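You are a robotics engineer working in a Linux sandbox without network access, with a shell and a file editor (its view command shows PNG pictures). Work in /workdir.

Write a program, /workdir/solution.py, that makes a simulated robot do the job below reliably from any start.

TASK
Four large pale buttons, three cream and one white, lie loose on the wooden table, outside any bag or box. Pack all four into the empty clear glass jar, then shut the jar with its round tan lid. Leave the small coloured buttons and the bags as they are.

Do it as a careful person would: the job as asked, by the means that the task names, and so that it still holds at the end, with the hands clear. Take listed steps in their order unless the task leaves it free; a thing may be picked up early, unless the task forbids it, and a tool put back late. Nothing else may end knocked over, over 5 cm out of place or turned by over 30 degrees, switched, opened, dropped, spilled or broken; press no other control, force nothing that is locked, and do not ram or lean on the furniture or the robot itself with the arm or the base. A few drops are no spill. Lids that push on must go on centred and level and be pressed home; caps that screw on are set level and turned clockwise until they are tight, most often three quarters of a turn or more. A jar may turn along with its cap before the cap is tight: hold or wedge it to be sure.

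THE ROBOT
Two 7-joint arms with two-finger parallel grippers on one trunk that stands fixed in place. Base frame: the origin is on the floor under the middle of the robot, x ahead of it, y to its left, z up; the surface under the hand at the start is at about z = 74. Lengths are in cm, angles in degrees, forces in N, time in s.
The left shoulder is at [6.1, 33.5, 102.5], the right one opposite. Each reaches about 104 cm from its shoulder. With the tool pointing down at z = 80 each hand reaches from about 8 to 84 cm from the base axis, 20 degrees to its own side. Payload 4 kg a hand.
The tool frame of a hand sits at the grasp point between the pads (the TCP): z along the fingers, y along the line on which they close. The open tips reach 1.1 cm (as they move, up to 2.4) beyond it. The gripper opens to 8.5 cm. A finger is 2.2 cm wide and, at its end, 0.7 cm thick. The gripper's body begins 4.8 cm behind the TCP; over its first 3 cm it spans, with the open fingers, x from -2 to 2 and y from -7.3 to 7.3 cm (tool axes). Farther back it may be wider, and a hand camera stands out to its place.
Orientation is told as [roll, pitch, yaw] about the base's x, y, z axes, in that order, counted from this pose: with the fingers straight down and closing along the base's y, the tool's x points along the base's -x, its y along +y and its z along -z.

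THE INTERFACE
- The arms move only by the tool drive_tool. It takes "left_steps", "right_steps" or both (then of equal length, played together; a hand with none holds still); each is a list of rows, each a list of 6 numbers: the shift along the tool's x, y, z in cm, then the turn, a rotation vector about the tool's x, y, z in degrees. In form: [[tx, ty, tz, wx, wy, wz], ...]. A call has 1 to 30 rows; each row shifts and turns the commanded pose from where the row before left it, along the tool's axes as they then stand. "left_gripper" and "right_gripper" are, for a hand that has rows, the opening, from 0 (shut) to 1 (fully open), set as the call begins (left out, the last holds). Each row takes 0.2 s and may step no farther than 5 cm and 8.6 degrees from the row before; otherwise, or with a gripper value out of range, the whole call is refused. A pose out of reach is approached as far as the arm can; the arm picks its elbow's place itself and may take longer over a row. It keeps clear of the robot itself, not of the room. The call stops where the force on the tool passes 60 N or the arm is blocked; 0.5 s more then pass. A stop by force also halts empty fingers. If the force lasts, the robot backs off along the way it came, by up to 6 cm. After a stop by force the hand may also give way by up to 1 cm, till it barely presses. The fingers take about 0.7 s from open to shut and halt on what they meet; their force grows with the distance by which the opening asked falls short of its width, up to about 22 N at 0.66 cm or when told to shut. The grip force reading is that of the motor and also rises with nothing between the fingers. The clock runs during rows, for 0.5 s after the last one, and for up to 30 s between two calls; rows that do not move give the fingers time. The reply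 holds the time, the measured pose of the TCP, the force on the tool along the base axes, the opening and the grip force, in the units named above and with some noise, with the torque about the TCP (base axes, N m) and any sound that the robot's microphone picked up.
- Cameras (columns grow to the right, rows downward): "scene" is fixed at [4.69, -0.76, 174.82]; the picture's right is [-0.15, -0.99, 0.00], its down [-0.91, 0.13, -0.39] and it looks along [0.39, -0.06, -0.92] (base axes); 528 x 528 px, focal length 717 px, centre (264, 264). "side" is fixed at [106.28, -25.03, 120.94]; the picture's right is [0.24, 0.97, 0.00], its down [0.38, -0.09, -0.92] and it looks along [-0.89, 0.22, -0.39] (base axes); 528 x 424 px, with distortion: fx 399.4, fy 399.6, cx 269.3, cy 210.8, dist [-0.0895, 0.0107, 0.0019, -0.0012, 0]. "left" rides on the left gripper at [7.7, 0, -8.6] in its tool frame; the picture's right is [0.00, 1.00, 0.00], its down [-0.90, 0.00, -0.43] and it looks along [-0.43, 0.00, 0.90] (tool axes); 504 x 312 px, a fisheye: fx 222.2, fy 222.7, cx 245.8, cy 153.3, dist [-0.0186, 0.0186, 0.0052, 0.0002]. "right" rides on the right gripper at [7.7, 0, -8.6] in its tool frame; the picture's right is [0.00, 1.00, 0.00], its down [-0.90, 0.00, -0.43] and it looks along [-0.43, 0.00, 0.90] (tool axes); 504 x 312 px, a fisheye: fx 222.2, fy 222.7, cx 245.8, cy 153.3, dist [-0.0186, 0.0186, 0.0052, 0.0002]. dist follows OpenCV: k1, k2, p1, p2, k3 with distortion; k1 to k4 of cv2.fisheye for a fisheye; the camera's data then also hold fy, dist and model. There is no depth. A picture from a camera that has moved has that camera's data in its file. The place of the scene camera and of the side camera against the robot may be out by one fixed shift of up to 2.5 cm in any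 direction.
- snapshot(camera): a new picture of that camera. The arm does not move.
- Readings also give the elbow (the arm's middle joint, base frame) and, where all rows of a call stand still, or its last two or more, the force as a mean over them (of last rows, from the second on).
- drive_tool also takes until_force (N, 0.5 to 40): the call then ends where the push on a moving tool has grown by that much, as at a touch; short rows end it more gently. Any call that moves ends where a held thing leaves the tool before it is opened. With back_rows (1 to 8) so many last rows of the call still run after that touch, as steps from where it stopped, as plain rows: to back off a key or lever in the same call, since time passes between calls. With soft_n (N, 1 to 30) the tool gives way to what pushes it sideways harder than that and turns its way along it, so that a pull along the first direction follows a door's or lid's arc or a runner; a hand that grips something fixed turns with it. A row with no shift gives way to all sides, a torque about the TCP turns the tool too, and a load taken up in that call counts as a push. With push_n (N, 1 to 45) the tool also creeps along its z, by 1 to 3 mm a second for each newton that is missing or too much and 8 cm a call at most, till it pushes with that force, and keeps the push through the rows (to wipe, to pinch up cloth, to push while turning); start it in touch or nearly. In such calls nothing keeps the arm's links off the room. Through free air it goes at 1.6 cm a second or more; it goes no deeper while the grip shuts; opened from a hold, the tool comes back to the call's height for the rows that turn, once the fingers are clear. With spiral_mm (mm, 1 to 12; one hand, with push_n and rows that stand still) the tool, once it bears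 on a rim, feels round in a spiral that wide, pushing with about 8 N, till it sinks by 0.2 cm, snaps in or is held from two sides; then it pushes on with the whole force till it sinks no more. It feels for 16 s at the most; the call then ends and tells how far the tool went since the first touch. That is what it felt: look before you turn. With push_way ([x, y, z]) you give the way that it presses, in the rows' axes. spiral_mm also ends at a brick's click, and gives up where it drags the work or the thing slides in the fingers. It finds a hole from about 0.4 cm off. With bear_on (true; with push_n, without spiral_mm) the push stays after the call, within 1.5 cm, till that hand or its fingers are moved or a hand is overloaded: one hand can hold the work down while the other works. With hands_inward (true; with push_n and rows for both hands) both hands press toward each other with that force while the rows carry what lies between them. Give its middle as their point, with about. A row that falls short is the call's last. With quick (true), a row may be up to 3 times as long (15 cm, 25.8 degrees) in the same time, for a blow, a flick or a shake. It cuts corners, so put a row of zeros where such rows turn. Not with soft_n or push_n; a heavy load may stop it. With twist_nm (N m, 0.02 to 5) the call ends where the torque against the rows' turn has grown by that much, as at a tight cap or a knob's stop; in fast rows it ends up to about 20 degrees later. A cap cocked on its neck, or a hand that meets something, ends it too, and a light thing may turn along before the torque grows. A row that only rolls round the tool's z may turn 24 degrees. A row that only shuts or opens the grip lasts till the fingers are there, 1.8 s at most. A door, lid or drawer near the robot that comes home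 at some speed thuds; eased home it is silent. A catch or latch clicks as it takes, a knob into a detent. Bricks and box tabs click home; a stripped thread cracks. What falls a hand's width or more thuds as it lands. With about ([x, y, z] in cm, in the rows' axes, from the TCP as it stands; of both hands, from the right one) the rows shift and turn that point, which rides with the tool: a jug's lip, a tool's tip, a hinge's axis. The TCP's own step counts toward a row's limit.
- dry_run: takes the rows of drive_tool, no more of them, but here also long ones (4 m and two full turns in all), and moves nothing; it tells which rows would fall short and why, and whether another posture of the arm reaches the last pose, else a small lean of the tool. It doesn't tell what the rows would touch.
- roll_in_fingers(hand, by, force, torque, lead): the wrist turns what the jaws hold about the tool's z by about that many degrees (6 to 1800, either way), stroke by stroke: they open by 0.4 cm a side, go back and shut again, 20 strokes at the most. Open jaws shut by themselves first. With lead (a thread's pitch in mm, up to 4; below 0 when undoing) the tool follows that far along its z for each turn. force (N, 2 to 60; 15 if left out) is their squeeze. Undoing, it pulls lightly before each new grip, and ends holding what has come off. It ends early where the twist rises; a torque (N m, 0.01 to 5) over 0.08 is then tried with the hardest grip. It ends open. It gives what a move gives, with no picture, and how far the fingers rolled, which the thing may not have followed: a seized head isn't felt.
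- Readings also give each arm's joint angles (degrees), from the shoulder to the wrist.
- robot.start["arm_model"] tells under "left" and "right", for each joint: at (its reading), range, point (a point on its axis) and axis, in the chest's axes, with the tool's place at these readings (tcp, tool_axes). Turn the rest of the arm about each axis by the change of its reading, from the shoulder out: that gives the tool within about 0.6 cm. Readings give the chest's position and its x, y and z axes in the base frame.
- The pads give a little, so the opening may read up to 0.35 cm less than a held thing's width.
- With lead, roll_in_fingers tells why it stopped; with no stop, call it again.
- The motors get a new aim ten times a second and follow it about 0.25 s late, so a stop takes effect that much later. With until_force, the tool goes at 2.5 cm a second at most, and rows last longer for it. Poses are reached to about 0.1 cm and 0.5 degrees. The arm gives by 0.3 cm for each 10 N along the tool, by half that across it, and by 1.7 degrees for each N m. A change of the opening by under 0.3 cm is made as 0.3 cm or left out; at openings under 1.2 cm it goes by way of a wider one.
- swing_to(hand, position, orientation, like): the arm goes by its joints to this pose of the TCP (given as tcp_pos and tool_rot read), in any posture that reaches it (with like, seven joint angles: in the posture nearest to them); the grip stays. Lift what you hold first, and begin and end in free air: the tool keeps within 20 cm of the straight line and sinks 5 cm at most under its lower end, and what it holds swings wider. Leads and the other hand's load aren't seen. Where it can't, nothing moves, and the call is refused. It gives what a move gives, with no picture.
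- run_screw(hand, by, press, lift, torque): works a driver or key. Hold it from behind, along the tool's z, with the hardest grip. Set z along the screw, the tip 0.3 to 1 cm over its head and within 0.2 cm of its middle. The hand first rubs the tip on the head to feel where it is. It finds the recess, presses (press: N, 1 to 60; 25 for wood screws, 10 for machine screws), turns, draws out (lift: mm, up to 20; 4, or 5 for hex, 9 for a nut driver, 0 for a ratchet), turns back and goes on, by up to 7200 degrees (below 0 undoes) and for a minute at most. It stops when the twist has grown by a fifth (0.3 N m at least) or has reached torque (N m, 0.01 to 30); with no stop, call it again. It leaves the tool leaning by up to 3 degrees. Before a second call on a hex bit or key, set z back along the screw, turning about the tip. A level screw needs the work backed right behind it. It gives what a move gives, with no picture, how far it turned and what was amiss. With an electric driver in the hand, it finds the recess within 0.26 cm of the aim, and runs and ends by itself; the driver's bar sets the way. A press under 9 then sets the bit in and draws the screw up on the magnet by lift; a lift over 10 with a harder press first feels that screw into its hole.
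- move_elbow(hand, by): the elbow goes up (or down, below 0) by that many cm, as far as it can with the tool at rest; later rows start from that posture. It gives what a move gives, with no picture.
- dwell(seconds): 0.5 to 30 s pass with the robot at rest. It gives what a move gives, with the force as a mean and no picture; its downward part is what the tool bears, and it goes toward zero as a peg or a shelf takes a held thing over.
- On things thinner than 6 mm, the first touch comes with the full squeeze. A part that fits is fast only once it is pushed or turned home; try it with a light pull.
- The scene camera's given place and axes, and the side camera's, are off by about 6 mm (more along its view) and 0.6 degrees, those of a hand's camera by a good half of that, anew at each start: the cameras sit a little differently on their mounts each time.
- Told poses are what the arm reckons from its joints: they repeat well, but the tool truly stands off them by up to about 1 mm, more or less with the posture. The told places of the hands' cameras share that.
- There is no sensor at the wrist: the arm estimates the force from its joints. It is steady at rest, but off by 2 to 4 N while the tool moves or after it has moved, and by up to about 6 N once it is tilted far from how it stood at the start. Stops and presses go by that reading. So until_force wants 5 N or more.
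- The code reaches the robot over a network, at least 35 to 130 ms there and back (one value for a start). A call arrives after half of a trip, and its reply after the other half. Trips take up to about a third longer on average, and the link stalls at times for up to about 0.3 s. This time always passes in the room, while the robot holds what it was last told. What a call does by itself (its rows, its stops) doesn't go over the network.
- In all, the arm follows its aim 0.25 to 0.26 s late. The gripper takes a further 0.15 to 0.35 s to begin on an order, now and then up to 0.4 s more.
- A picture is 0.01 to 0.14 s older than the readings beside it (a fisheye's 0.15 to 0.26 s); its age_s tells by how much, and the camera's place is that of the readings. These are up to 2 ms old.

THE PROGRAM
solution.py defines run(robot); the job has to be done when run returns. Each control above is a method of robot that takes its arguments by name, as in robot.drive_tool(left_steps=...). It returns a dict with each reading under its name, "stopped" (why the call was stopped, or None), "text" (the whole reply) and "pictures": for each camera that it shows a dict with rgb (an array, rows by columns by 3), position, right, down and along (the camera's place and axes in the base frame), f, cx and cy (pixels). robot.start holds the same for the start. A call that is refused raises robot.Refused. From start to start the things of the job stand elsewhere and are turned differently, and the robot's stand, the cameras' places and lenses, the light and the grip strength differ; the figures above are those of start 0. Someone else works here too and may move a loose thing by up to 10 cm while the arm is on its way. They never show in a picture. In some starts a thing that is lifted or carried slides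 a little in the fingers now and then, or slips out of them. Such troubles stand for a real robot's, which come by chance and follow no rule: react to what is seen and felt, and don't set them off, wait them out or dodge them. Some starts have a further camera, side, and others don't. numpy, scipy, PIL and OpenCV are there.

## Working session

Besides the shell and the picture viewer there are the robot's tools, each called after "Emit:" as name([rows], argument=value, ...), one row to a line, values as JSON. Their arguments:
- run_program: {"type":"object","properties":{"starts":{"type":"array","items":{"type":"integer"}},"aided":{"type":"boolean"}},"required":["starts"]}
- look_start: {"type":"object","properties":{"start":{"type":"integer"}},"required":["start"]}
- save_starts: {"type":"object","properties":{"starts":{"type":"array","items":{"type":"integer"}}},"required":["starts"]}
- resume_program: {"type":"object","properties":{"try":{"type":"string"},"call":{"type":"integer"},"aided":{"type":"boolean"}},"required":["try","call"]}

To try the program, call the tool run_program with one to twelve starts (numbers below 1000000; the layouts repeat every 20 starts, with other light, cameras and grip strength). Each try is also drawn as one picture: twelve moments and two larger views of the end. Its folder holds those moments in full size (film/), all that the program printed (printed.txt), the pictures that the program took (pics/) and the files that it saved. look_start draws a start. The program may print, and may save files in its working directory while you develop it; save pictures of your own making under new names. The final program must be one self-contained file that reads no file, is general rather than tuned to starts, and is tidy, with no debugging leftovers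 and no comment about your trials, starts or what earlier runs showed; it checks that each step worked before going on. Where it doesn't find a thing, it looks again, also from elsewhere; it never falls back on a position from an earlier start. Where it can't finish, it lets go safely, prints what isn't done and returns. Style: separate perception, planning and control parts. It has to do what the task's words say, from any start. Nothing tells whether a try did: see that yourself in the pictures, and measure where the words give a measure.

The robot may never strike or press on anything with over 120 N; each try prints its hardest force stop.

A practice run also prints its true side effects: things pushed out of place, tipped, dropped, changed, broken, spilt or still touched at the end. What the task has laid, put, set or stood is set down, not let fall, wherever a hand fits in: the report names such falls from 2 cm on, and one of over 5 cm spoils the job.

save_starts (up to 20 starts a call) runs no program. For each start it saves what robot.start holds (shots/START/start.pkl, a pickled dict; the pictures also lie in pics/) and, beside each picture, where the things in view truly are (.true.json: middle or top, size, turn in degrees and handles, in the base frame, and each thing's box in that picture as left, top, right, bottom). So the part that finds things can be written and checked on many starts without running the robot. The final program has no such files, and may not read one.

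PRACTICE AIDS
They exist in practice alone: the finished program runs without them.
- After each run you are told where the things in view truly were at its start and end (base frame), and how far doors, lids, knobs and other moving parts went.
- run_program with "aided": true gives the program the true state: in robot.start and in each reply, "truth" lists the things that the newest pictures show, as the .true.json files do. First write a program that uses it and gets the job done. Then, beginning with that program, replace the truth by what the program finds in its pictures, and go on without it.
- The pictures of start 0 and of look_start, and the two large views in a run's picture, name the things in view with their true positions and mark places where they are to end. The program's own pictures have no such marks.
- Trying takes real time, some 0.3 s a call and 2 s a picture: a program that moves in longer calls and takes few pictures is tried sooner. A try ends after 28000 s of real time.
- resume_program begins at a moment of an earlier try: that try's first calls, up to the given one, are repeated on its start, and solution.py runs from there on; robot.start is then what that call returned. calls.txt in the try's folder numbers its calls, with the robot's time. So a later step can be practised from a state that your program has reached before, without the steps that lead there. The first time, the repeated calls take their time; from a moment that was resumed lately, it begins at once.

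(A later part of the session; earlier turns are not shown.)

```bash
cd /workdir; cat src/p6_arm.py src/p7_job.py
```

```text
# ------------------------------------------------------------------- control

STILL = [0.0] * 6
BUTTON_WIDTHS, LID_WIDTHS = (0.25, 2.45), (7.4, 8.25)  # what the opening reads when the thing is held
USUAL_POSTURE = np.array([-62.0, 40.0, -65.0, 75.0, 35.0, 85.0, 130.0])  # elbow up and out, wrist unwound


class Unfinished(Exception):
    """The job cannot be carried on."""


class Arm:
    """Moves one arm to poses in the base frame, and looks through its camera."""

    def __init__(self, robot, side):
        self.robot, self.side = robot, side
        self.reach = Reach(robot.start, side)
        self.yaw, self.grip_lean, self.widths = 0.0, 0.0, None
        self.parked, self.snapped, self.let_slip = False, False, False
        self.read(robot.start)
        self.aim, self.aim_axes = self.position, self.axes
        self.camera = HandCamera(robot.start['pictures'][side], self.position, self.axes)

    def read(self, reply):
        roll, self.lean, yaw = reply[self.side + '_tool_rot']
        self.yaw += (yaw - self.yaw + 180) % 360 - 180
        self.axes = tool_axes(yaw, self.lean, roll)
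        self.position = np.array(reply[self.side + '_tcp_pos'], float)
        self.opening = reply[self.side + '_opening']
        self.joints = np.array(reply[self.side + '_joint angles'], float)
        if self.holding and ('left the tool' in (reply['stopped'] or '') or self.opening < self.widths[0]):
            self.widths, self.let_slip = None, True
        self.snapped |= any('heard' in line and 'snap' in line for line in reply.get('text', '').splitlines())

    @property
    def pose(self):
        return Pose(self.position.copy(), self.yaw, self.lean)

    @property
    def holding(self):
        return self.widths is not None

    def picture(self):
        return self.robot.snapshot(camera=self.side)['pictures'][self.side]

    def look(self):
        return self.camera.view(self.picture(), self.position, self.axes)

    def sweep(self, poses, opening=FULL_OPENING):
        """The views from these poses. The first ones with open fingers also calibrate the camera."""
        shots = []
        for pose in poses:
            self.travel(pose, None if self.holding else opening)
            shots.append((self.picture(), self.position, self.axes))
        if not self.camera.calibrated and self.opening > FULL_OPENING - 0.1:
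            self.camera.calibrate([shot[0] for shot in shots], self.opening)
        return [self.camera.view(*shot) for shot in shots]

    def drive(self, rows, opening=None, **options):
        """Play rows and keep track of the pose that the arm is aiming at. Returns why it stopped early, or None."""
        options[self.side + '_steps'] = rows
        if opening is not None:
            options[self.side + '_gripper'] = opening / FULL_OPENING
        reply = self.robot.drive_tool(**options)
        self.read(reply)
        self.parked = False
        for row in rows:
            self.aim = self.aim + self.aim_axes @ row[:3]
            self.aim_axes = self.aim_axes @ Rotation.from_rotvec(row[3:], degrees=True).as_matrix()
        miss = self.position - self.aim
        twist = Rotation.from_matrix(self.aim_axes.T @ self.axes).as_rotvec(degrees=True)
        lost = reply['stopped'] or 'push_n' in options or np.linalg.norm(miss) > 0.35 or np.linalg.norm(twist) > 1.5
        share = 1.0 if lost else 0.4
        self.aim = self.aim + share * miss
        self.aim_axes = self.aim_axes @ Rotation.from_rotvec(share * twist, degrees=True).as_matrix()
        return reply['stopped']

    def rows_to(self, pose, step):
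        turn = np.hypot(pose.yaw - self.yaw, pose.lean - self.lean)
        count = int(np.ceil(max(np.linalg.norm(pose.position - self.aim) / step, turn / 7.0, 1)))
        rows, position, axes = [], self.aim, self.aim_axes
        for share in np.arange(1, count + 1) / count:
            next_position = self.aim + share * (pose.position - self.aim)
            next_axes = tool_axes(self.yaw + share * (pose.yaw - self.yaw), self.lean + share * (pose.lean - self.lean))
            rows.append(np.r_[axes.T @ (next_position - position),
                              Rotation.from_matrix(axes.T @ next_axes).as_rotvec(degrees=True)].tolist())
            position, axes = next_position, next_axes
        return rows

    def move(self, pose, step=4.0, opening=None, **options):
        """Go straight to a pose. False if the arm was stopped on its way or fell short."""
        for _ in range(6):
            rows = self.rows_to(pose, step) + [STILL]
            if self.drive(rows[:24], opening, **options):
                return False
            if len(rows) <= 24 and np.linalg.norm(self.position - pose.position) < 0.3 and abs(self.yaw - pose.yaw) < 2:
                return True
        return False

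    def rise(self, z=HOVER_Z):
        return self.position[2] > z - 0.5 or self.move(at_z(self.pose, z), step=3.0)

    def travel(self, pose, opening=None):
        """Go to a pose above the things on the table: up first, then across, then down."""
        self.let_slip = False
        z = max(self.position[2], pose.position[2])
        across = at_z(pose, z) if z > pose.position[2] + 3 else pose
        return (self.rise(max(z - 6, HOVER_Z)) and self.move(across, opening=opening)
                and (across is pose or self.move(pose, step=2.5)))

    def settle(self, pose, **options):
        """Go to a pose, and take out what is left of the error across the table."""
        self.move(pose, step=0.5, **options)
        for _ in range(3):
            error = at_height(pose.position[:2] - self.position[:2], 0.0)
            if np.linalg.norm(error) < 0.05 or self.drive([np.r_[error @ self.aim_axes, 0, 0, 0].tolist(), STILL]):
                return

    def feel_down(self, z, step=0.25):
        """Go straight down as far as z. True if the hand met something on the way."""
        depth = self.aim[2] - z
        count = int(np.clip(np.ceil(depth / step), 1, 30))
        return bool(self.drive([np.r_[-self.aim_axes[2] * depth / count, 0, 0, 0].tolist()] * count, until_force=6))

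    def grip(self, opening):
        self.widths = None
        self.drive([STILL], opening)

    def take(self, widths):
        """Shut the fingers. True if they halt on something of such a width."""
        self.grip(0.0)
        self.grip_lean, self.snapped = round(self.lean), False
        self.widths = widths if widths[0] < self.opening < widths[1] else None
        return self.holding

    def set_down(self, pose, opening):
        """Lower the held thing until it rests, then let go."""
        self.travel(at_z(pose, HOVER_Z))
        if self.move(raised(pose, 2.0), step=0.6, until_force=10):
            self.feel_down(pose.position[2] - 1.0)
        self.grip(opening)
        self.rise()

    def park(self):
        """Leave the table to the other arm, in the posture for which the yaws are planned."""
        if self.parked:
            return
        pose = self.reach.park()
        self.rise(SURVEY_Z - 6)
        arrived = self.move(pose, opening=FULL_OPENING)
        if not arrived or self.joints[1] < 0 or abs(self.joints[2] - USUAL_POSTURE[2]) > 60:
            try:
                self.read(self.robot.swing_to(hand=self.side, position=pose.position.tolist(),
                                              orientation=[0.0, 0.0, pose.yaw], like=USUAL_POSTURE.tolist()))
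                self.yaw = pose.yaw + (self.yaw - pose.yaw + 180) % 360 - 180
                self.aim, self.aim_axes = self.position, self.axes
            except self.robot.Refused:
                pass
        self.parked = True


class Thing:
    """A loose thing: where it was last seen, and how the tries to take it went."""

    def __init__(self, xy, top):
        self.xy, self.top = np.asarray(xy, float), top
        self.failed_yaws, self.misses, self.jar_checked = [], 0, False


def least_doubted(sightings, refuted):
    """Sightings as places, the best first; those where a closer look found nothing count for less."""
    def worth(sighting):
        return sighting[0] * 0.3 ** sum(distance(sighting[1], place) < 2.0 for place in refuted)

    return [xy for _, xy in sorted(sightings, key=worth, reverse=True)]


class Table:
    """What is known of the things on the table, and the looks that keep it up to date."""

    def __init__(self, arms):
        self.arms = arms
        self.wood = WoodMap()
        self.jar, self.lid, self.buttons = None, None, []
        self.no_jar, self.no_lid, self.no_button = [], [], []
        self.packed, self.maybe_packed = 0, 0

    def make_room(self, arm):
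        for other in self.arms:
            if other is not arm:
                other.park()

    def cylinders(self, but=None):
        loose = [(self.lid, LID_RADIUS)] + [(button, BUTTON_RADIUS) for button in self.buttons]
        things = [Cylinder(thing.xy, radius, thing.top) for thing, radius in loose if thing not in (None, but)]
        return things + ([] if self.jar is None else [Cylinder(self.jar, JAR_RADIUS, RIM_Z)])

    def outside_jar(self, xy):
        return self.jar is None or distance(xy, self.jar) > JAR_RADIUS

    def survey(self, level):
        """Look the table over with both empty hands, and note whatever is not known yet."""
        views = []
        for arm in sorted(self.arms, key=lambda arm: arm.parked):
            self.make_room(arm)
            views += arm.sweep(arm.reach.survey(level % len(SURVEYS)))
        if self.jar is None:
            self.note_jar(views, *WORKSPACE)
        if self.lid is None:
            self.note_lid(views)
        sightings = merge_sightings([found for view in views for found in find_buttons(view, *WORKSPACE)], 0.3)
        places = [xy for xy in least_doubted(sightings, self.no_button) if self.outside_jar(xy)]
        self.buttons = [Thing(xy, TABLE_Z + BUTTON_HEIGHT) for xy in places[:BUTTON_COUNT - self.packed]]
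        self.wood.add(views, [button.xy for button in self.buttons])

    def note_jar(self, views, low, high):
        self.jar = next(iter(least_doubted(find_jar(views, low, high), self.no_jar)), None)

    def note_lid(self, views):
        sightings = [(score, at_height(xy, LID_Z)) for score, xy in find_lid(views, *WORKSPACE)]
        if self.jar is not None:
            sightings += [(score, at_height(xy, SHUT_Z)) for score, xy in find_lid(views, *square(self.jar, 9), SHUT_Z)]
        self.lid = next((Thing(top[:2], top[2]) for top in least_doubted(sightings, self.no_lid)), None)

    def arm_for_jar(self):
        return min(self.arms, key=lambda arm: plan_at_jar(arm.reach, self.jar).cost + arm.parked)

    def visit_jar(self, arm, leans=LEANS[:9]):
        """The view into the jar from above, after a search if it has gone; None if this arm cannot get it."""
        last_seen, searches = self.jar, 0
        for _ in range(10):
            if self.jar is None:
                poses = [arm.reach.viewpoint(last_seen + offset, 25 + 60 * (searches % 3))
                         for offset in ((-2, -8), (12, 0), (-2, 8))]
                self.note_jar(arm.sweep(poses, arm.opening), *(square(last_seen, 20) if searches < 2 else WORKSPACE))
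                searches += 1
                continue
            pose = plan_at_jar(arm.reach, self.jar, arm.yaw, leans).pose
            if pose is None:
                return None
            if not arm.travel(overlook(self.jar, RIM_Z, pose.yaw, pose.lean)) and arm.let_slip:
                return None
            view = arm.look()
            rim = fit_rim(view, self.jar)
            if rim is None:
                self.no_jar.append(self.jar)
            elif distance(rim, self.jar) < 1.0:
                self.jar = rim
                return view
            self.jar = rim
        raise Unfinished('the jar was not found')

    def jar_in_doubt(self, view, thing):
        """Whether the jar, near enough to have been put in the hand's way, does not show at its place."""
        if thing.jar_checked or distance(thing.xy, self.jar) > 22 or jar_shows(view, self.jar):
            return False
        thing.jar_checked = True
        return True

    def spot_button(self, view, button, reach):
        """The place of the button, if it lies within reach of where it was last seen."""
        others = [other.xy for other in self.buttons if other is not button]
        places = [xy for score, xy in find_buttons(view, *square(button.xy, reach + 2))
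                  if score > 0.2 and distance(xy, button.xy) < reach and self.outside_jar(xy)
                  and all(distance(xy, other) > 1.2 for other in others)]
        return min(places, key=lambda xy: distance(xy, button.xy), default=None)

    def free_place(self, near):
        return free_place([arm.reach for arm in self.arms], near, self.cylinders(), self.wood)


class Packer:
    """Puts the buttons into the jar."""

    def __init__(self, table):
        self.table = table

    def run(self):
        table, searches = self.table, 0
        for _ in range(45):
            packed = table.packed
            if packed >= BUTTON_COUNT or not table.buttons and searches > len(SURVEYS):
                break
            if table.buttons:
                self.pack_next()
            else:
                table.survey(searches)
                searches += 1
            if table.packed > packed:
                searches = 0
        if table.packed + table.maybe_packed < BUTTON_COUNT:
            raise Unfinished(f'only {table.packed} of the {BUTTON_COUNT} buttons are in the jar, and it is left open')

    def pack_next(self):
        table, options = self.table, []
        for arm in table.arms:
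            extra = 0.7 * arm.parked + min(20.0, plan_at_jar(arm.reach, table.jar).cost)
            for button in table.buttons:
                cost, pose = plan_pinch(arm.reach, button.xy, table.cylinders(button), table.wood, button.failed_yaws)
                options.append((cost + extra + distance(button.xy, arm.reach.shoulder) / 40, arm, button, pose))
        _, arm, button, pose = min(options, key=lambda option: option[0])
        if pose is None or button.misses >= 2 or len(button.failed_yaws) >= 6:
            table.buttons.remove(button)
            table.no_button.append(button.xy)
            return
        table.make_room(arm)
        if self.pick(arm, button, pose):
            table.buttons.remove(button)
            self.deliver(arm)

    def pick(self, arm, button, pose):
        """Take a button by its edge. False if it was not there, has moved or was missed."""
        table = self.table
        arm.travel(at_z(pose, HOVER_Z), PINCH_OPENING)
        view = arm.look()
        if table.jar_in_doubt(view, button):
            table.visit_jar(arm)
            return False
        for reach in (13.0, 1.2):
            xy = table.spot_button(view, button, reach)
            if xy is None:
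                button.misses += 1
                break
            moved, button.xy = distance(xy, button.xy) > 1.0, xy
            if moved:
                return False
            pose = pinch_pose(xy, pose.yaw, pose.lean)
            if reach < 2:
                if self.pinch(arm, pose, 0.22 + 0.06 * len(button.failed_yaws)):
                    return True
            elif arm.move(raised(pose, 3.0), step=0.6, until_force=10):
                view = arm.look()
                continue
            break
        button.failed_yaws.append(pose.yaw)
        return False

    @staticmethod
    def pinch(arm, pose, leeway):
        """Stand the fingertips on the table and close them. False if they came down on something else."""
        arm.move(raised(pose, 1.2), step=0.6, until_force=10)
        if not arm.feel_down(pose.position[2] - 1.0) or arm.position[2] > pose.position[2] + leeway:
            return False
        arm.move(raised(arm.pose, 0.03))
        if arm.take(BUTTON_WIDTHS):
            return True
        arm.grip(PINCH_OPENING)
        return False

    def deliver(self, arm):
        """Bring the held button into the jar, or within reach of the other arm."""
        table = self.table
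        for _ in range(4):
            view = table.visit_jar(arm) if arm.rise() else None
            if view is None or not arm.holding:
                break
            pose = release_pose(table.jar, arm.yaw, arm.lean)
            if arm.move(at_z(pose, HOVER_Z - 1.5), step=3.0):
                arm.move(pose, step=0.5, until_force=6)
            if arm.holding and arm.position[2] < pose.position[2] + 1.2 and jar_shows(arm.look(), table.jar):
                arm.grip(RELEASE_OPENING)
                return self.count_in(arm, released=True)
            if not arm.holding:
                break
        if arm.holding:
            return self.set_down(arm)
        print('A button slipped out of the fingers.')
        if distance(arm.position, table.jar) < 12:
            return self.count_in(arm, released=False)

    def count_in(self, arm, released):
        """Look into the jar to see whether the button has arrived there."""
        table, aimed_at = self.table, self.table.jar
        table.maybe_packed += 1
        view = table.visit_jar(arm)
        if view is not None:
            arrived = released and distance(table.jar, aimed_at) < 1.5 and pale_area(view, table.jar) > 1.5
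            gain = min(table.maybe_packed, max(int(arrived), buttons_in_jar(view, table.jar) - table.packed))
            table.packed, table.maybe_packed = table.packed + gain, table.maybe_packed - gain

    def set_down(self, arm):
        table = self.table
        xy = table.free_place(arm.position)
        pose = plan_pinch(arm.reach, xy, table.cylinders(), table.wood, leans=(arm.grip_lean,)).pose
        arm.set_down(pose or pinch_pose(xy, arm.reach.yaw(xy, 50), 0), PINCH_OPENING)
        table.buttons.append(Thing(xy, TABLE_Z + BUTTON_HEIGHT))


class Closer:
    """Puts the lid on the jar and presses it home."""

    NUDGES = np.vstack([np.zeros((2, 2)), 0.16 * directions(6)[[0, 3, 1, 4, 2, 5]]])

    def __init__(self, table):
        self.table = table

    def run(self):
        table, searches = self.table, 0
        for _ in range(20):
            if table.lid is None:
                if searches > len(SURVEYS):
                    raise Unfinished('the buttons are in the jar, but the lid was not found')
                table.survey(searches)
                searches += 1
            elif self.next_step():
                return
        raise Unfinished('the buttons are in the jar, but the lid could not be pressed home')

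    def plan(self):
        """The arm and the grip for the lid: one that also gets it onto the jar, if there is any."""
        table, lid, options = self.table, self.table.lid, []
        cylinders = table.cylinders(lid) if table.outside_jar(lid.xy) else []
        for arm in table.arms:
            for lean in LEANS[:9]:
                cost, pose = plan_lid_grip(arm.reach, at_height(lid.xy, lid.top), cylinders, table.wood,
                                           lid.failed_yaws, (lean,))
                onward = min(30.0, plan_at_jar(arm.reach, table.jar, None, (lean,)).cost)
                options.append((cost + onward + 0.7 * arm.parked, arm, pose))
        _, arm, pose = min(options, key=lambda option: option[0])
        if pose is None:
            raise Unfinished('the buttons are in the jar, but the lid is out of reach')
        return arm, pose

    def next_step(self):
        """Look at the lid and do what its place calls for. True once the jar is shut."""
        table, lid = self.table, self.table.lid
        arm, pose = self.plan()
        table.make_room(arm)
        arm.travel(at_z(pose, HOVER_Z), FULL_OPENING)
        view = arm.look()
        seen = spot_lid(view, lid.xy, 12.0, lid.top)
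        if seen is None:
            lid.misses += 1
            lid.failed_yaws.append(pose.yaw)
            if lid.misses >= 2:
                table.no_lid.append(lid.xy)
                table.lid = None
            return False
        moved, lid.xy = distance(seen.top, lid.xy) > 1.0, seen.top[:2]
        if moved:
            return False
        if lid.top > RIM_Z:
            if self.press(arm, seen):
                return True
            arm.travel(at_z(pose, HOVER_Z), FULL_OPENING)
        elif table.jar_in_doubt(view, lid):
            table.visit_jar(arm)
            return False
        if self.pick(arm, pose):
            self.deliver(arm)
        else:
            lid.failed_yaws.append(pose.yaw)
        return False

    def pick(self, arm, pose):
        lid = self.table.lid
        if not arm.move(raised(lid_grip_pose(at_height(lid.xy, lid.top), pose.yaw, pose.lean), 3.0),
                        step=0.6, until_force=10):
            return False
        seen = spot_lid(arm.look(), lid.xy, 1.5, lid.top)
        if seen is None:
            return False
        lid.xy = seen.top[:2]
        top = seen.top if abs(seen.top[2] - lid.top) > 0.4 else at_height(lid.xy, lid.top)
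        pose = lid_grip_pose(top, pose.yaw, pose.lean)
        arm.settle(raised(pose, 2.0))
        arm.feel_down(pose.position[2], step=0.3)
        if arm.position[2] < pose.position[2] + 0.5:
            if arm.take(LID_WIDTHS):
                return True
            arm.grip(FULL_OPENING)
        return False

    def deliver(self, arm):
        """Set the held lid into the jar's mouth, or else back on the table."""
        table = self.table
        for nudge in self.NUDGES:
            view = table.visit_jar(arm, (arm.grip_lean,)) if arm.rise() else None
            if view is None or not arm.holding:
                break
            if self.seat(arm, view, table.jar + nudge):
                arm.grip(FULL_OPENING)
                table.lid = Thing(table.jar, SHUT_Z)
                return
            if not arm.holding:
                break
        if arm.holding:
            return self.set_down(arm)
        print('The lid slipped out of the fingers.')
        arm.robot.dwell(seconds=2)
        table.lid = Thing(arm.position[:2], LID_Z if table.outside_jar(arm.position) else SHUT_Z)

    @staticmethod
    def seat(arm, view, xy):
        """Lower the lid, level, onto the mouth. True if its plug went in."""
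        held = fit_held_lid(view, arm.position, arm.axes)
        if held.support < 0.5:
            held = LidPose(arm.position, np.array([0, 0, 1.0]), 0.0)
        tilt = np.degrees(np.arcsin(np.cross([0, 0, 1], held.axis) @ arm.axes[:, 1]))
        if abs(tilt) > 3:
            arm.grip_lean = arm.lean - tilt
        pose = pose_with((held.top - arm.position) @ arm.axes, at_height(xy, SHUT_Z), arm.yaw, arm.grip_lean)
        if not arm.move(raised(pose, 2.6), step=2.5):
            return False
        arm.settle(raised(pose, 1.6), until_force=8)
        if not arm.holding or not arm.feel_down(pose.position[2] - 0.7, step=0.15) or not arm.holding:
            return False
        rest = fit_held_lid(arm.look(), arm.position, arm.axes)
        if rest.support < 0.5:
            return arm.position[2] < pose.position[2] + 0.6
        return rest.top[2] < SHUT_Z + 0.4 and rest.axis[2] > np.cos(np.radians(5))

    def set_down(self, arm):
        table = self.table
        table.lid = None
        top = at_height(table.free_place(arm.position), LID_Z)
        pose = plan_lid_grip(arm.reach, top, table.cylinders(), table.wood, leans=(arm.grip_lean,)).pose
        arm.set_down(pose or lid_grip_pose(top, arm.reach.yaw(top, 50), 0), FULL_OPENING)
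        table.lid = Thing(top[:2], LID_Z)

    def press(self, arm, lid):
        """Press on the lid's middle with shut fingers. False if it does not lie in the mouth or does not snap in."""
        pose = press_pose(at_height(lid.top[:2], SHUT_Z), arm.yaw, arm.lean)
        arm.grip(0.0)
        arm.move(raised(pose, 1.6), step=1.5)
        if not arm.feel_down(pose.position[2] - 0.8, step=0.2) or arm.position[2] > pose.position[2] + 0.45:
            return False
        for force in (15, 25, 35, 45):
            if not any(hand.snapped for hand in self.table.arms) or force == 15:
                arm.drive([STILL] * 5, push_n=force, push_way=(-arm.axes[2]).tolist())
        if not any(hand.snapped for hand in self.table.arms):
            arm.move(raised(arm.pose, -1.7), step=0.1)
        arm.rise()
        return any(hand.snapped for hand in self.table.arms)


def find_things(table):
    """Survey the table until the jar is found, and make sure of it from above."""
    for level in range(len(SURVEYS)):
        table.survey(level)
        if table.jar is not None:
            arm = table.arm_for_jar()
            table.make_room(arm)
            table.visit_jar(arm)
            return
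    raise Unfinished('the jar was not found')


def run(robot):
    arms = [Arm(robot, side) for side in ('left', 'right')]
    table = Table(arms)
    packer, closer = Packer(table), Closer(table)
    try:
        for arm in arms:
            arm.park()
        find_things(table)
        packer.run()
        closer.run()
        print('The buttons are in the jar and its lid has snapped shut.')
    except (Unfinished, robot.Refused) as trouble:
        print(f'Not done: {trouble}.')
        for arm in arms:
            if arm.holding:
                (closer if arm.opening > LID_WIDTHS[0] else packer).set_down(arm)
    for arm in arms:
        arm.park()
```

```bash
cd /workdir; cat dev/hooks.py viewlog.py dev/data.py build.sh
```

```text
# ---- development only: logging wrapper
import pickle as _pk, functools as _ft, sys as _sys, traceback as _tb
_run = run
def run(robot):
    np.set_printoptions(precision=2, suppress=True, linewidth=250)
    lines, log, depth, state = [], [], [0], {'t': 0, 'n': 0, 'truth': {}}
    def short(x):
        if isinstance(x, View): return 'view%s' % x.picture.get('k')
        if isinstance(x, Arm): return x.side
        if isinstance(x, Thing): return 'Thing%s' % np.r_[x.xy, x.top]
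        if isinstance(x, Pose): return 'Pose%s' % np.r_[x.position, x.yaw, x.lean]
        if isinstance(x, (float, np.floating)): return '%.2f' % x
        if isinstance(x, (list, tuple)): return '(' + ', '.join(short(i) for i in x[:6]) + ')'
        if isinstance(x, (Table, Packer, Closer, HandCamera)): return ''
        return str(x)[:60]
    def traced(f, name):
        @_ft.wraps(f)
        def g(*a, **k):
            lines.append('  ' * depth[0] + '> %s %s' % (name, ' '.join(short(x) for x in a)))
            depth[0] += 1
            try: r = f(*a, **k)
            finally: depth[0] -= 1
            lines.append('  ' * depth[0] + '< %s %s' % (name, short(r)))
            if name == 'Table.survey':
                t = a[0]; lines.append('  ' * depth[0] + '= jar %s lid %s buttons %s packed %d+%d' % (t.jar, short(t.lid), short(t.buttons), t.packed, t.maybe_packed))
            return r
        return g
    G = globals()
    for cls, names in ((Table, 'survey visit_jar spot_button free_place'), (Packer, 'pick pinch deliver count_in set_down'), (Closer, 'next_step pick deliver seat set_down press')):
        for n in names.split():
            raw = cls.__dict__.get(n)
            if raw is None: continue
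            f = traced(getattr(cls, n), cls.__name__ + '.' + n)
            setattr(cls, n, staticmethod(f) if isinstance(raw, staticmethod) else f)
    for n in 'fit_rim spot_lid fit_held_lid jar_shows buttons_in_jar pale_area'.split():
        if n in G: G[n] = traced(G[n], n)
    arms = {}
    init = Arm.__init__
    def init2(self, r, side): arms[side] = self; init(self, r, side)
    Arm.__init__ = init2
    class Proxy:
        Refused = robot.Refused
        start = robot.start
        def __getattr__(self, name):
            def call(**k):
                r = getattr(robot, name)(**k); state['n'] += 1
                if name == 'snapshot':
                    c = k['camera']; a = arms.get(c); p = r['pictures'][c]; p['k'] = len(log)
                    f = _sys._getframe(1)
                    while f.f_code.co_name in ('picture', 'look', 'g'): f = f.f_back
                    log.append(dict(tag=f.f_code.co_qualname, cam=c, pic=p, truth=r.get('truth', []), tcp=a and a.position, axes=a and a.axes, opening=a and a.opening, mount=a and (a.camera.place, a.camera.axes)))
                    tr = [(t['name'][:1], t['centre']) for t in r.get('truth', []) if t['name'] in ('large button', 'lid', 'glass storage jar') and 'centre' in t]
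                    lines.append('  ' * depth[0] + 'pic %d %s' % (p['k'], ' '.join('%s%s' % x for x in tr)))
                else:
                    s = k.get('hand') or ('left' if 'left_steps' in k else 'right')
                    heard = [l for l in r['text'].split('\n') if 'heard' in l]
                    lines.append('  ' * depth[0] + '#%d %s %s t%.0f %s %s F%s op%.2f j7 %.0f %s %s' % (state['n'], name[:5], s[0], r['time'], r[s + '_tcp_pos'], r[s + '_tool_rot'], r[s + '_contact_force'], r[s + '_opening'], r[s + '_joint angles'][6], (r['stopped'] or '').split(': ')[-1][:40], heard or ''))
                return r
            return call
    try: _run(Proxy())
    except Exception: lines.append(_tb.format_exc()); print(_tb.format_exc()[-600:])
    finally:
        open('trace.txt', 'w').write('\n'.join(lines)); _pk.dump(log, open('log.pkl', 'wb'))
import pickle,sys,cv2,numpy as np
sys.path.insert(0,'/workdir')
from mont import mont
log=pickle.load(open(sys.argv[1]+'/log.pkl','rb'))
if len(sys.argv)==2: print([(k,e['tag'],e['cam'][0]) for k,e in enumerate(log)]);sys.exit()
ims=[]
for k in map(int,sys.argv[2].split(',')):
    e=log[k];im=cv2.resize(e['pic']['rgb'][:,:,::-1],(504,312)).copy();cv2.putText(im,f"{k} {e['tag']}",(5,20),0,0.6,(0,255,0),2);ims.append(im)
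mont(ims,3,'/workdir/v/m.png')
import pickle,glob,sys,numpy as np,cv2
sys.path.insert(0,'/workdir')
def load(parts):
    g={}
    exec('\n'.join(open('/workdir/src/'+p).read() for p in parts),g);return g
def logs(pat='00[678]_*'):
    for d in sorted(glob.glob('/workdir/runs/'+pat)):
        try: yield d.split('/')[-1],pickle.load(open(d+'/log.pkl','rb'))
        except FileNotFoundError: pass
def true(e,name): return [np.array(t['centre']) for t in e['truth'] if t['name']==name and 'centre' in t]
def show(L): return np.clip(np.exp(np.nan_to_num(L))-12,0,255).astype(np.uint8)[...,::-1].copy()
#!/bin/bash
cd /workdir; cat src/p[0-9]_*.py > final.py
if [ "$1" = dev ]; then cat final.py dev/hooks.py > solution.py; else cp final.py solution.py; fi
python -c "import ast;ast.parse(open('solution.py').read())" && python -m pyflakes final.py 2>/dev/null; wc -l final.py
```

```bash
cd /workdir; ./build.sh dev; ls runs
```

```text
1161 final.py
002_start0
003_start0
004_start0
005_start0
006_start1
006_start2
006_start3
006_start5
007_start3
007_start5
007_start8
007_start9
008_start10
008_start14
008_start15
008_start17
009_start4
009_start6
```

Emit:
run_program(starts=[10,14,1,0], aided=true)

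```text
start 10: the program ran to its end; ended at 272 s after 160 calls; force stops 0; side effects: none; picture: runs/010_start10/film.png
truly, at the start (base frame, cm): large button middle [65.5, -19.8, 74.2], turned -114.0 degrees; glass storage jar middle [27.2, -22.1, 80.6], turned 57.0 degrees; large button middle [42.9, -15.6, 74.2], turned -127.0 degrees; large button middle [27.7, 1.9, 74.2], turned 48.0 degrees; large button middle [37.4, 13.6, 74.2], turned 133.0 degrees; bag of safety pins middle [60.6, 10.5, 74.7], turned 90.0 degrees; bag of black cord ends middle [66.5, 2.1, 74.7], turned 90.0 degrees; bag of white labels middle [62.9, 11.2, 75.1], turned 90.0 degrees; bag of black buttons middle [69.5, -2.8, 74.4], turned 90.0 degrees; zip bag middle [72.0, -3.3, 74.7]; bag of trouser hooks middle [70.4, 5.6, 75.0], turned 90.0 degrees; bag of brass rings middle [69.3, 8.7, 74.8], turned 90.0 degrees; zip bag middle [71.5, -10.5, 74.3]; bag of size labels middle [75.4, -0.4, 74.5], turned 90.0 degrees; bag of slate buttons middle [69.2, 13.7, 75.0], turned 90.0 degrees; bag of olive buttons middle [68.2, 17.1, 74.7], turned 90.0 degrees
truly, at the end (base frame, cm): large button middle [27.3, -21.8, 74.6], turned -118.0 degrees; glass storage jar middle [27.2, -22.1, 80.6], turned 57.0 degrees; large button middle [27.4, -22.4, 75.0], turned -63.0 degrees; large button middle [26.3, -19.7, 74.6], turned -12.0 degrees; large button middle [28.7, -23.8, 75.0], turned 169.0 degrees; sack of offcuts middle [66.0, 52.8, 85.4], turned 90.0 degrees; lid middle [27.2, -22.1, 87.4], turned 91.0 degrees; sorting tray middle [29.0, 74.5, 75.2], turned 90.0 degrees
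A button slipped out of the fingers.
A button slipped out of the fingers.
The buttons are in the jar and its lid has snapped shut.

start 14: the program ran to its end; ended at 235 s after 134 calls; force stops 0; side effects: none; picture: runs/010_start14/film.png
truly, at the start (base frame, cm): large button middle [75.3, -26.5, 74.2], turned -120.0 degrees; glass storage jar middle [61.9, 4.7, 80.6], turned 67.0 degrees; large button middle [51.8, 9.3, 74.2], turned -174.0 degrees; large button middle [40.2, 16.3, 74.2], turned 94.0 degrees; large button middle [40.0, 31.0, 74.2], turned -126.0 degrees
truly, at the end (base frame, cm): large button middle [62.0, 6.0, 74.9], turned -150.0 degrees; glass storage jar middle [61.9, 4.7, 80.6], turned 67.0 degrees; large button middle [60.6, 2.4, 74.6], turned -155.0 degrees; large button middle [64.2, 6.0, 74.6], turned -24.0 degrees; large button middle [61.2, 4.9, 74.6], turned -33.0 degrees; button middle [48.1, 72.0, 74.9], turned 93.0 degrees; sorting tray middle [44.0, 74.5, 75.2], turned 90.0 degrees; button middle [48.1, 74.6, 74.6], turned 163.0 degrees
The buttons are in the jar and its lid has snapped shut.

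start 1: the program ran to its end; ended at 212 s after 132 calls; force stops 0; side effects: none; picture: runs/010_start1/film.png
truly, at the start (base frame, cm): large button middle [57.7, -10.5, 74.2], turned -87.0 degrees; glass storage jar middle [42.6, -0.9, 80.6], turned -60.0 degrees; large button middle [23.0, -1.7, 74.2], turned -138.0 degrees; large button middle [33.8, -12.7, 74.2], turned 148.0 degrees; large button middle [35.7, 14.3, 74.2], turned -19.0 degrees; bag of safety pins middle [60.6, 10.6, 74.7], turned 90.0 degrees; bag of white labels middle [62.9, 11.3, 75.1], turned 90.0 degrees; bag of olive buttons middle [68.2, 17.2, 74.7], turned 90.0 degrees; bag of black cord ends middle [66.5, 2.1, 74.7], turned 90.0 degrees; bag of brass rings middle [69.3, 8.7, 74.8], turned 90.0 degrees; bag of slate buttons middle [69.2, 13.8, 75.0], turned 90.0 degrees; lid middle [40.0, -23.0, 75.0], turned 90.0 degrees; bag of trouser hooks middle [70.4, 5.6, 75.0], turned 90.0 degrees; bag of black buttons middle [69.5, -2.7, 74.4], turned 90.0 degrees; bag of steel rings middle [74.3, 10.5, 74.9], turned 90.0 degrees; zip bag middle [72.0, -3.3, 74.7]
truly, at the end (base frame, cm): large button middle [42.0, -3.4, 74.9], turned -75.0 degrees; glass storage jar middle [42.6, -0.9, 80.6], turned -60.0 degrees; large button middle [42.2, 0.5, 74.9], turned -156.0 degrees; large button middle [42.5, -0.9, 74.6], turned 138.0 degrees; large button middle [42.6, -2.2, 74.9], turned -14.0 degrees; sack of offcuts middle [66.0, 52.8, 85.4], turned 90.0 degrees; button middle [29.8, 68.7, 74.9], turned 164.0 degrees; large button middle [30.9, 71.3, 75.3], turned 136.0 degrees; large button middle [31.6, 70.6, 74.6], turned 163.0 degrees; large button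 middle [31.3, 71.1, 75.0], turned 123.0 degrees; button middle [33.1, 72.0, 74.9], turned 93.0 degrees; large button middle [28.6, 70.6, 75.0], turned 143.0 degrees; large button middle [28.5, 70.4, 74.6], turned 130.0 degrees; large button middle [31.4, 73.9, 75.3], turned 134.0 degrees; large button middle [31.3, 73.6, 74.6], turned 163.0 degrees; button middle [33.1, 74.6, 74.6], turned 163.0 degrees
The lid slipped out of the fingers.
Not done: the buttons are in the jar, but the lid is out of reach.

start 0: the program ran to its end; ended at 113 s after 68 calls; force stops 0; side effects: none; picture: runs/010_start0/film.png
truly, at the start (base frame, cm): large button middle [58.7, -20.2, 74.2], turned 89.0 degrees; glass storage jar middle [24.8, 4.7, 80.6], turned 65.0 degrees; large button middle [27.1, -3.9, 74.2], turned -175.0 degrees; large button middle [48.0, 8.8, 74.2], turned -97.0 degrees; large button middle [39.1, -3.9, 74.2], turned -152.0 degrees; lid middle [40.0, -23.0, 75.0], turned 90.0 degrees; bag of safety pins middle [60.6, 10.6, 74.7], turned 90.0 degrees; bag of white labels middle [62.9, 11.3, 75.1], turned 90.0 degrees
truly, at the end (base frame, cm): large button middle [58.7, -20.2, 74.2], turned 89.0 degrees; glass storage jar middle [24.8, 4.7, 80.6], turned 65.0 degrees; large button middle [27.1, -3.9, 74.2], turned -175.0 degrees; large button middle [48.0, 8.8, 74.2], turned -97.0 degrees; large button middle [39.1, -3.9, 74.2], turned -152.0 degrees; sack of offcuts middle [66.0, 52.8, 85.4], turned 90.0 degrees; large button middle [30.9, 71.3, 75.3], turned 136.0 degrees; large button middle [31.6, 70.6, 74.6], turned 163.0 degrees; large button middle [31.3, 71.1, 75.0], turned 123.0 degrees; button middle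 [33.1, 72.0, 74.9], turned 93.0 degrees; large button middle [28.6, 70.6, 75.0], turned 143.0 degrees; large button middle [28.5, 70.4, 74.6], turned 130.0 degrees; large button middle [31.4, 73.9, 75.3], turned 134.0 degrees; lid middle [40.0, -23.0, 75.0], turned 90.0 degrees; large button middle [31.3, 73.6, 74.6], turned 163.0 degrees; button middle [33.1, 74.6, 74.6], turned 163.0 degrees
Not done: the jar was not found.
```

```bash
cd /workdir; cut -c1-170 runs/010_start0/trace.txt | head -150
```

```text
#1 drive l t3 [44.05, 50.01, 107.96] [0.2, -0.1, 45.2] F[-0.1, -0.4, -0.9] op8.53 j7 158  
#2 swing l t6 [43.96, 49.99, 108.0] [-0.1, 0.2, 45.2] F[0.5, 1.3, -0.8] op8.53 j7 133  
#3 drive r t9 [43.97, -50.01, 107.99] [-0.1, 0.0, -45.2] F[0.0, 0.2, -0.4] op8.53 j7 132  
> Table.survey  0
  #4 drive l t12 [29.82, 15.07, 107.88] [0.2, -0.1, -12.9] F[0.2, 1.7, -0.3] op8.53 j7 146  
  pic 0 l[58.7, -20.2, 74.2] g[24.8, 4.7, 80.6] l[27.1, -3.9, 74.2] l[48.0, 8.8, 74.2] l[39.1, -3.9, 74.2] l[40.0, -23.0, 75.0]
  #6 drive l t13 [44.95, 14.95, 107.89] [-0.1, 0.0, -0.8] F[0.0, 0.9, -2.0] op8.53 j7 133  
  pic 1 l[58.7, -20.2, 74.2] g[24.8, 4.7, 80.6] l[27.1, -3.9, 74.2] l[48.0, 8.8, 74.2] l[39.1, -3.9, 74.2] l[40.0, -23.0, 75.0]
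  #8 drive l t15 [59.97, 15.04, 107.89] [0.1, 0.2, 5.7] F[0.7, -0.4, 0.4] op8.53 j7 138  
  pic 2 l[58.7, -20.2, 74.2] g[24.8, 4.7, 80.6] l[27.1, -3.9, 74.2] l[48.0, 8.8, 74.2] l[39.1, -3.9, 74.2]
  #10 drive l t18 [43.87, 49.93, 108.0] [-0.2, -0.1, 44.8] F[1.2, -0.2, -0.5] op8.53 j7 142  
  #11 drive r t21 [29.93, -14.99, 108.0] [-0.1, -0.1, 12.3] F[-1.6, -0.5, 0.7] op8.53 j7 142  
  pic 3 l[58.7, -20.2, 74.2] g[24.8, 4.7, 80.6] l[27.1, -3.9, 74.2] l[48.0, 8.8, 74.2] l[39.1, -3.9, 74.2] l[40.0, -23.0, 75.0] l[30.9, 71.3, 75.3] l[31.6, 70.6, 74.6] l[
  #13 drive r t23 [44.99, -15.04, 107.99] [-0.1, -0.1, 0.0] F[-0.8, -0.9, -0.5] op8.53 j7 131  
  pic 4 l[58.7, -20.2, 74.2] g[24.8, 4.7, 80.6] l[27.1, -3.9, 74.2] l[48.0, 8.8, 74.2] l[39.1, -3.9, 74.2] l[40.0, -23.0, 75.0] l[30.9, 71.3, 75.3] l[31.6, 70.6, 74.6] l[
  #15 drive r t24 [60.0, -15.07, 108.07] [0.2, 0.3, -6.2] F[-0.4, -0.9, 1.1] op8.53 j7 137  
  pic 5 l[58.7, -20.2, 74.2] g[24.8, 4.7, 80.6] l[27.1, -3.9, 74.2] l[48.0, 8.8, 74.2] l[39.1, -3.9, 74.2] l[40.0, -23.0, 75.0]
< Table.survey None
= jar [24.8  4.8] lid Thing[ 40.25 -23.    76.  ] buttons (Thing[48.27  8.87 74.4 ], Thing[39.33 -3.93 74.4 ], Thing[27.35 -3.88 74.4 ], Thing[ 59.01 -20.34  74.4 ]) pack
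> Table.visit_jar  right
  #17 drive r t32 [30.7, 4.14, 108.06] [-0.1, -0.2, -6.9] F[0.6, -1.7, 1.6] op8.53 j7 95  
  #18 drive r t34 [30.85, 4.16, 92.68] [-0.1, -0.1, -6.8] F[-0.4, -0.2, 0.4] op8.53 j7 87  
  pic 6 l[58.7, -20.2, 74.2] g[24.8, 4.7, 80.6] l[27.1, -3.9, 74.2] l[48.0, 8.8, 74.2] l[39.1, -3.9, 74.2] l[40.0, -23.0, 75.0] l[30.9, 71.3, 75.3] l[31.6, 70.6, 74.6] l[
  > fit_rim view6 [24.8  4.8]
  < fit_rim None
  #20 drive r t36 [30.88, 4.14, 102.01] [0.0, -0.2, -6.9] F[-1.2, -0.3, -0.6] op8.53 j7 92  
  #21 drive r t38 [22.86, -3.19, 107.99] [0.2, 0.0, 35.5] F[-0.7, -1.3, 0.0] op8.53 j7 130  
  pic 7 l[58.7, -20.2, 74.2] g[24.8, 4.7, 80.6] l[27.1, -3.9, 74.2] l[48.0, 8.8, 74.2] l[39.1, -3.9, 74.2] l[30.9, 71.3, 75.3] l[31.6, 70.6, 74.6] l[31.3, 71.1, 75.0] l[2
  #23 drive r t40 [36.79, 4.84, 107.93] [0.2, 0.1, 25.7] F[-2.5, -0.9, -0.3] op8.53 j7 129  
  pic 8 l[58.7, -20.2, 74.2] g[24.8, 4.7, 80.6] l[27.1, -3.9, 74.2] l[48.0, 8.8, 74.2] l[39.1, -3.9, 74.2] l[30.9, 71.3, 75.3] l[31.6, 70.6, 74.6] l[31.3, 71.1, 75.0] l[2
  #25 drive r t42 [22.79, 12.75, 108.0] [-0.1, -0.1, 44.5] F[0.0, -0.6, 1.1] op8.53 j7 128  
  pic 9 l[58.7, -20.2, 74.2] g[24.8, 4.7, 80.6] l[27.1, -3.9, 74.2] l[48.0, 8.8, 74.2] l[39.1, -3.9, 74.2] l[30.9, 71.3, 75.3] l[31.6, 70.6, 74.6] l[31.3, 71.1, 75.0] l[2
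  #27 drive r t44 [35.02, 3.31, 108.01] [0.3, 0.1, 33.9] F[-0.2, -0.4, 1.1] op8.53 j7 134  
  #28 drive r t46 [34.95, 3.34, 92.61] [0.2, 0.1, 34.0] F[-1.5, -1.5, 0.3] op8.53 j7 126  
  pic 10 l[58.7, -20.2, 74.2] g[24.8, 4.7, 80.6] l[27.1, -3.9, 74.2] l[48.0, 8.8, 74.2] l[39.1, -3.9, 74.2] l[40.0, -23.0, 75.0] l[30.9, 71.3, 75.3]
  > fit_rim view10 [30.  0.]
  < fit_rim None
  #30 drive r t48 [34.94, 3.38, 102.03] [0.2, 0.0, 34.0] F[0.9, 0.1, 0.9] op8.53 j7 132  
  #31 drive r t51 [22.73, -3.2, 107.93] [-0.3, -0.3, -24.7] F[-0.8, -0.8, 0.4] op8.53 j7 82  
  pic 11 l[58.7, -20.2, 74.2] g[24.8, 4.7, 80.6] l[27.1, -3.9, 74.2] l[48.0, 8.8, 74.2] l[39.1, -3.9, 74.2] l[30.9, 71.3, 75.3] l[31.6, 70.6, 74.6] l[31.3, 71.1, 75.0] l[
  #33 drive r t53 [36.82, 4.81, 107.97] [-0.1, -0.3, -34.1] F[-0.6, -1.5, 0.3] op8.53 j7 75  
  pic 12 l[58.7, -20.2, 74.2] g[24.8, 4.7, 80.6] l[27.1, -3.9, 74.2] l[48.0, 8.8, 74.2] l[39.1, -3.9, 74.2] l[30.9, 71.3, 75.3] l[31.6, 70.6, 74.6] l[31.3, 71.1, 75.0] l[
  #35 drive r t55 [22.77, 12.86, 108.0] [0.2, 0.0, -15.3] F[-1.1, -1.5, 0.9] op8.53 j7 73  
  pic 13 l[58.7, -20.2, 74.2] g[24.8, 4.7, 80.6] l[27.1, -3.9, 74.2] l[48.0, 8.8, 74.2] l[39.1, -3.9, 74.2] l[30.9, 71.3, 75.3] l[31.6, 70.6, 74.6] l[31.3, 71.1, 75.0] l[
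  #37 drive r t57 [41.8, -3.59, 107.98] [0.2, 0.1, -14.1] F[-0.6, 0.2, 1.6] op8.53 j7 103  
  #38 drive r t59 [41.78, -3.47, 92.8] [0.0, 0.1, -14.1] F[0.4, -0.9, 1.9] op8.53 j7 96  
  pic 14 l[58.7, -20.2, 74.2] g[24.8, 4.7, 80.6] l[27.1, -3.9, 74.2] l[48.0, 8.8, 74.2] l[39.1, -3.9, 74.2] l[40.0, -23.0, 75.0]
  > fit_rim view14 [36. -2.]
  < fit_rim None
  #40 drive r t61 [41.77, -3.5, 102.04] [0.1, 0.1, -14.1] F[-1.2, -1.0, 0.4] op8.53 j7 101  
  #41 drive r t64 [22.75, -3.14, 108.02] [0.1, -0.2, -84.8] F[0.0, -1.0, -0.6] op8.53 j7 27  
  pic 15 l[58.7, -20.2, 74.2] g[24.8, 4.7, 80.6] l[27.1, -3.9, 74.2] l[48.0, 8.8, 74.2] l[39.1, -3.9, 74.2] l[30.9, 71.3, 75.3] l[31.6, 70.6, 74.6] l[31.3, 71.1, 75.0] l[
  #43 drive r t66 [36.86, 4.9, 107.91] [-0.2, 0.0, -94.1] F[-1.4, -2.4, -0.6] op8.53 j7 20  
  pic 16 l[58.7, -20.2, 74.2] g[24.8, 4.7, 80.6] l[27.1, -3.9, 74.2] l[48.0, 8.8, 74.2] l[39.1, -3.9, 74.2] l[30.9, 71.3, 75.3] l[31.6, 70.6, 74.6] l[31.3, 71.1, 75.0] l[
  #45 drive r t68 [22.77, 12.81, 107.98] [0.0, 0.0, -75.3] F[-1.3, -1.0, 0.3] op8.53 j7 17  
  pic 17 l[58.7, -20.2, 74.2] g[24.8, 4.7, 80.6] l[27.1, -3.9, 74.2] l[48.0, 8.8, 74.2] l[39.1, -3.9, 74.2] l[30.9, 71.3, 75.3] l[31.6, 70.6, 74.6] l[31.3, 71.1, 75.0] l[
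  #47 drive r t73 [39.19, -26.33, 108.04] [-0.1, -0.1, -78.2] F[-1.1, -0.8, 0.5] op8.53 j7 86  
  #48 drive r t75 [39.2, -26.31, 92.66] [-0.1, -0.1, -78.2] F[-1.5, -0.8, 1.9] op8.53 j7 76  
  pic 18 l[58.7, -20.2, 74.2] g[24.8, 4.7, 80.6] l[27.1, -3.9, 74.2] l[48.0, 8.8, 74.2] l[39.1, -3.9, 74.2] l[40.0, -23.0, 75.0] l[30.9, 71.3, 75.3] l[31.6, 70.6, 74.6] l
  > fit_rim view18 [ 38.  -20.4]
  < fit_rim None
  #50 drive r t77 [39.09, -26.35, 102.03] [0.2, -0.1, -78.2] F[-0.9, -0.1, 0.1] op8.53 j7 84  
  #51 drive r t81 [22.89, -3.21, 107.93] [-0.1, 0.1, 35.2] F[-0.4, -1.8, 0.6] op8.53 j7 140  
  pic 19 l[58.7, -20.2, 74.2] g[24.8, 4.7, 80.6] l[27.1, -3.9, 74.2] l[48.0, 8.8, 74.2] l[39.1, -3.9, 74.2] l[30.9, 71.3, 75.3] l[31.6, 70.6, 74.6] l[31.3, 71.1, 75.0] l[
  #53 drive r t83 [36.8, 4.86, 107.96] [-0.1, 0.0, 25.9] F[-1.1, -0.8, 0.8] op8.53 j7 133  
  pic 20 l[58.7, -20.2, 74.2] g[24.8, 4.7, 80.6] l[27.1, -3.9, 74.2] l[48.0, 8.8, 74.2] l[39.1, -3.9, 74.2] l[30.9, 71.3, 75.3] l[31.6, 70.6, 74.6] l[31.3, 71.1, 75.0] l[
  #55 drive r t85 [22.8, 12.8, 108.04] [-0.2, 0.0, 44.2] F[1.2, -1.0, -0.1] op8.53 j7 131  
  pic 21 l[58.7, -20.2, 74.2] g[24.8, 4.7, 80.6] l[27.1, -3.9, 74.2] l[48.0, 8.8, 74.2] l[39.1, -3.9, 74.2] l[30.9, 71.3, 75.3] l[31.6, 70.6, 74.6] l[31.3, 71.1, 75.0] l[
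  #57 drive r t92 [64.75, -19.59, 107.92] [-0.3, 12.6, -118.0] F[-2.4, -0.6, 0.9] op8.53 j7 47  
  #58 drive r t94 [76.93, -28.96, 107.89] [-0.2, 15.9, -165.3] F[-1.2, -1.0, 0.3] op8.53 j7 11  
  #59 drive r t96 [76.96, -28.97, 92.66] [-0.2, 15.8, -165.8] F[-1.1, -1.2, 0.2] op8.53 j7 9  
  pic 22 l[58.7, -20.2, 74.2] g[24.8, 4.7, 80.6] l[27.1, -3.9, 74.2] l[48.0, 8.8, 74.2] l[39.1, -3.9, 74.2]
  > fit_rim view22 [ 84.  -27.2]
  < fit_rim None
  #61 drive r t98 [76.94, -28.91, 101.93] [-0.2, 15.8, -165.7] F[-0.3, -2.6, 1.6] op8.53 j7 10  
  #62 drive r t103 [22.78, -3.15, 107.79] [0.1, -0.3, -24.5] F[0.0, -1.5, -0.1] op8.53 j7 86  
  pic 23 l[58.7, -20.2, 74.2] g[24.8, 4.7, 80.6] l[27.1, -3.9, 74.2] l[48.0, 8.8, 74.2] l[39.1, -3.9, 74.2] l[30.9, 71.3, 75.3] l[31.6, 70.6, 74.6] l[31.3, 71.1, 75.0] l[
  #64 drive r t105 [36.91, 4.81, 107.79] [-0.2, 0.1, -34.3] F[-1.6, -1.5, 1.5] op8.53 j7 78  
  pic 24 l[58.7, -20.2, 74.2] g[24.8, 4.7, 80.6] l[27.1, -3.9, 74.2] l[48.0, 8.8, 74.2] l[39.1, -3.9, 74.2] l[30.9, 71.3, 75.3] l[31.6, 70.6, 74.6] l[31.3, 71.1, 75.0] l[
  #66 drive r t107 [22.78, 12.84, 107.94] [-0.2, 0.1, -15.7] F[-0.8, -1.5, 0.2] op8.53 j7 75  
  pic 25 l[58.7, -20.2, 74.2] g[24.8, 4.7, 80.6] l[27.1, -3.9, 74.2] l[48.0, 8.8, 74.2] l[39.1, -3.9, 74.2] l[30.9, 71.3, 75.3] l[31.6, 70.6, 74.6] l[31.3, 71.1, 75.0] l[
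#68 drive r t113 [44.01, -49.96, 107.9] [0.0, 0.0, -45.0] F[-0.9, -1.4, -0.5] op8.53 j7 152  
```

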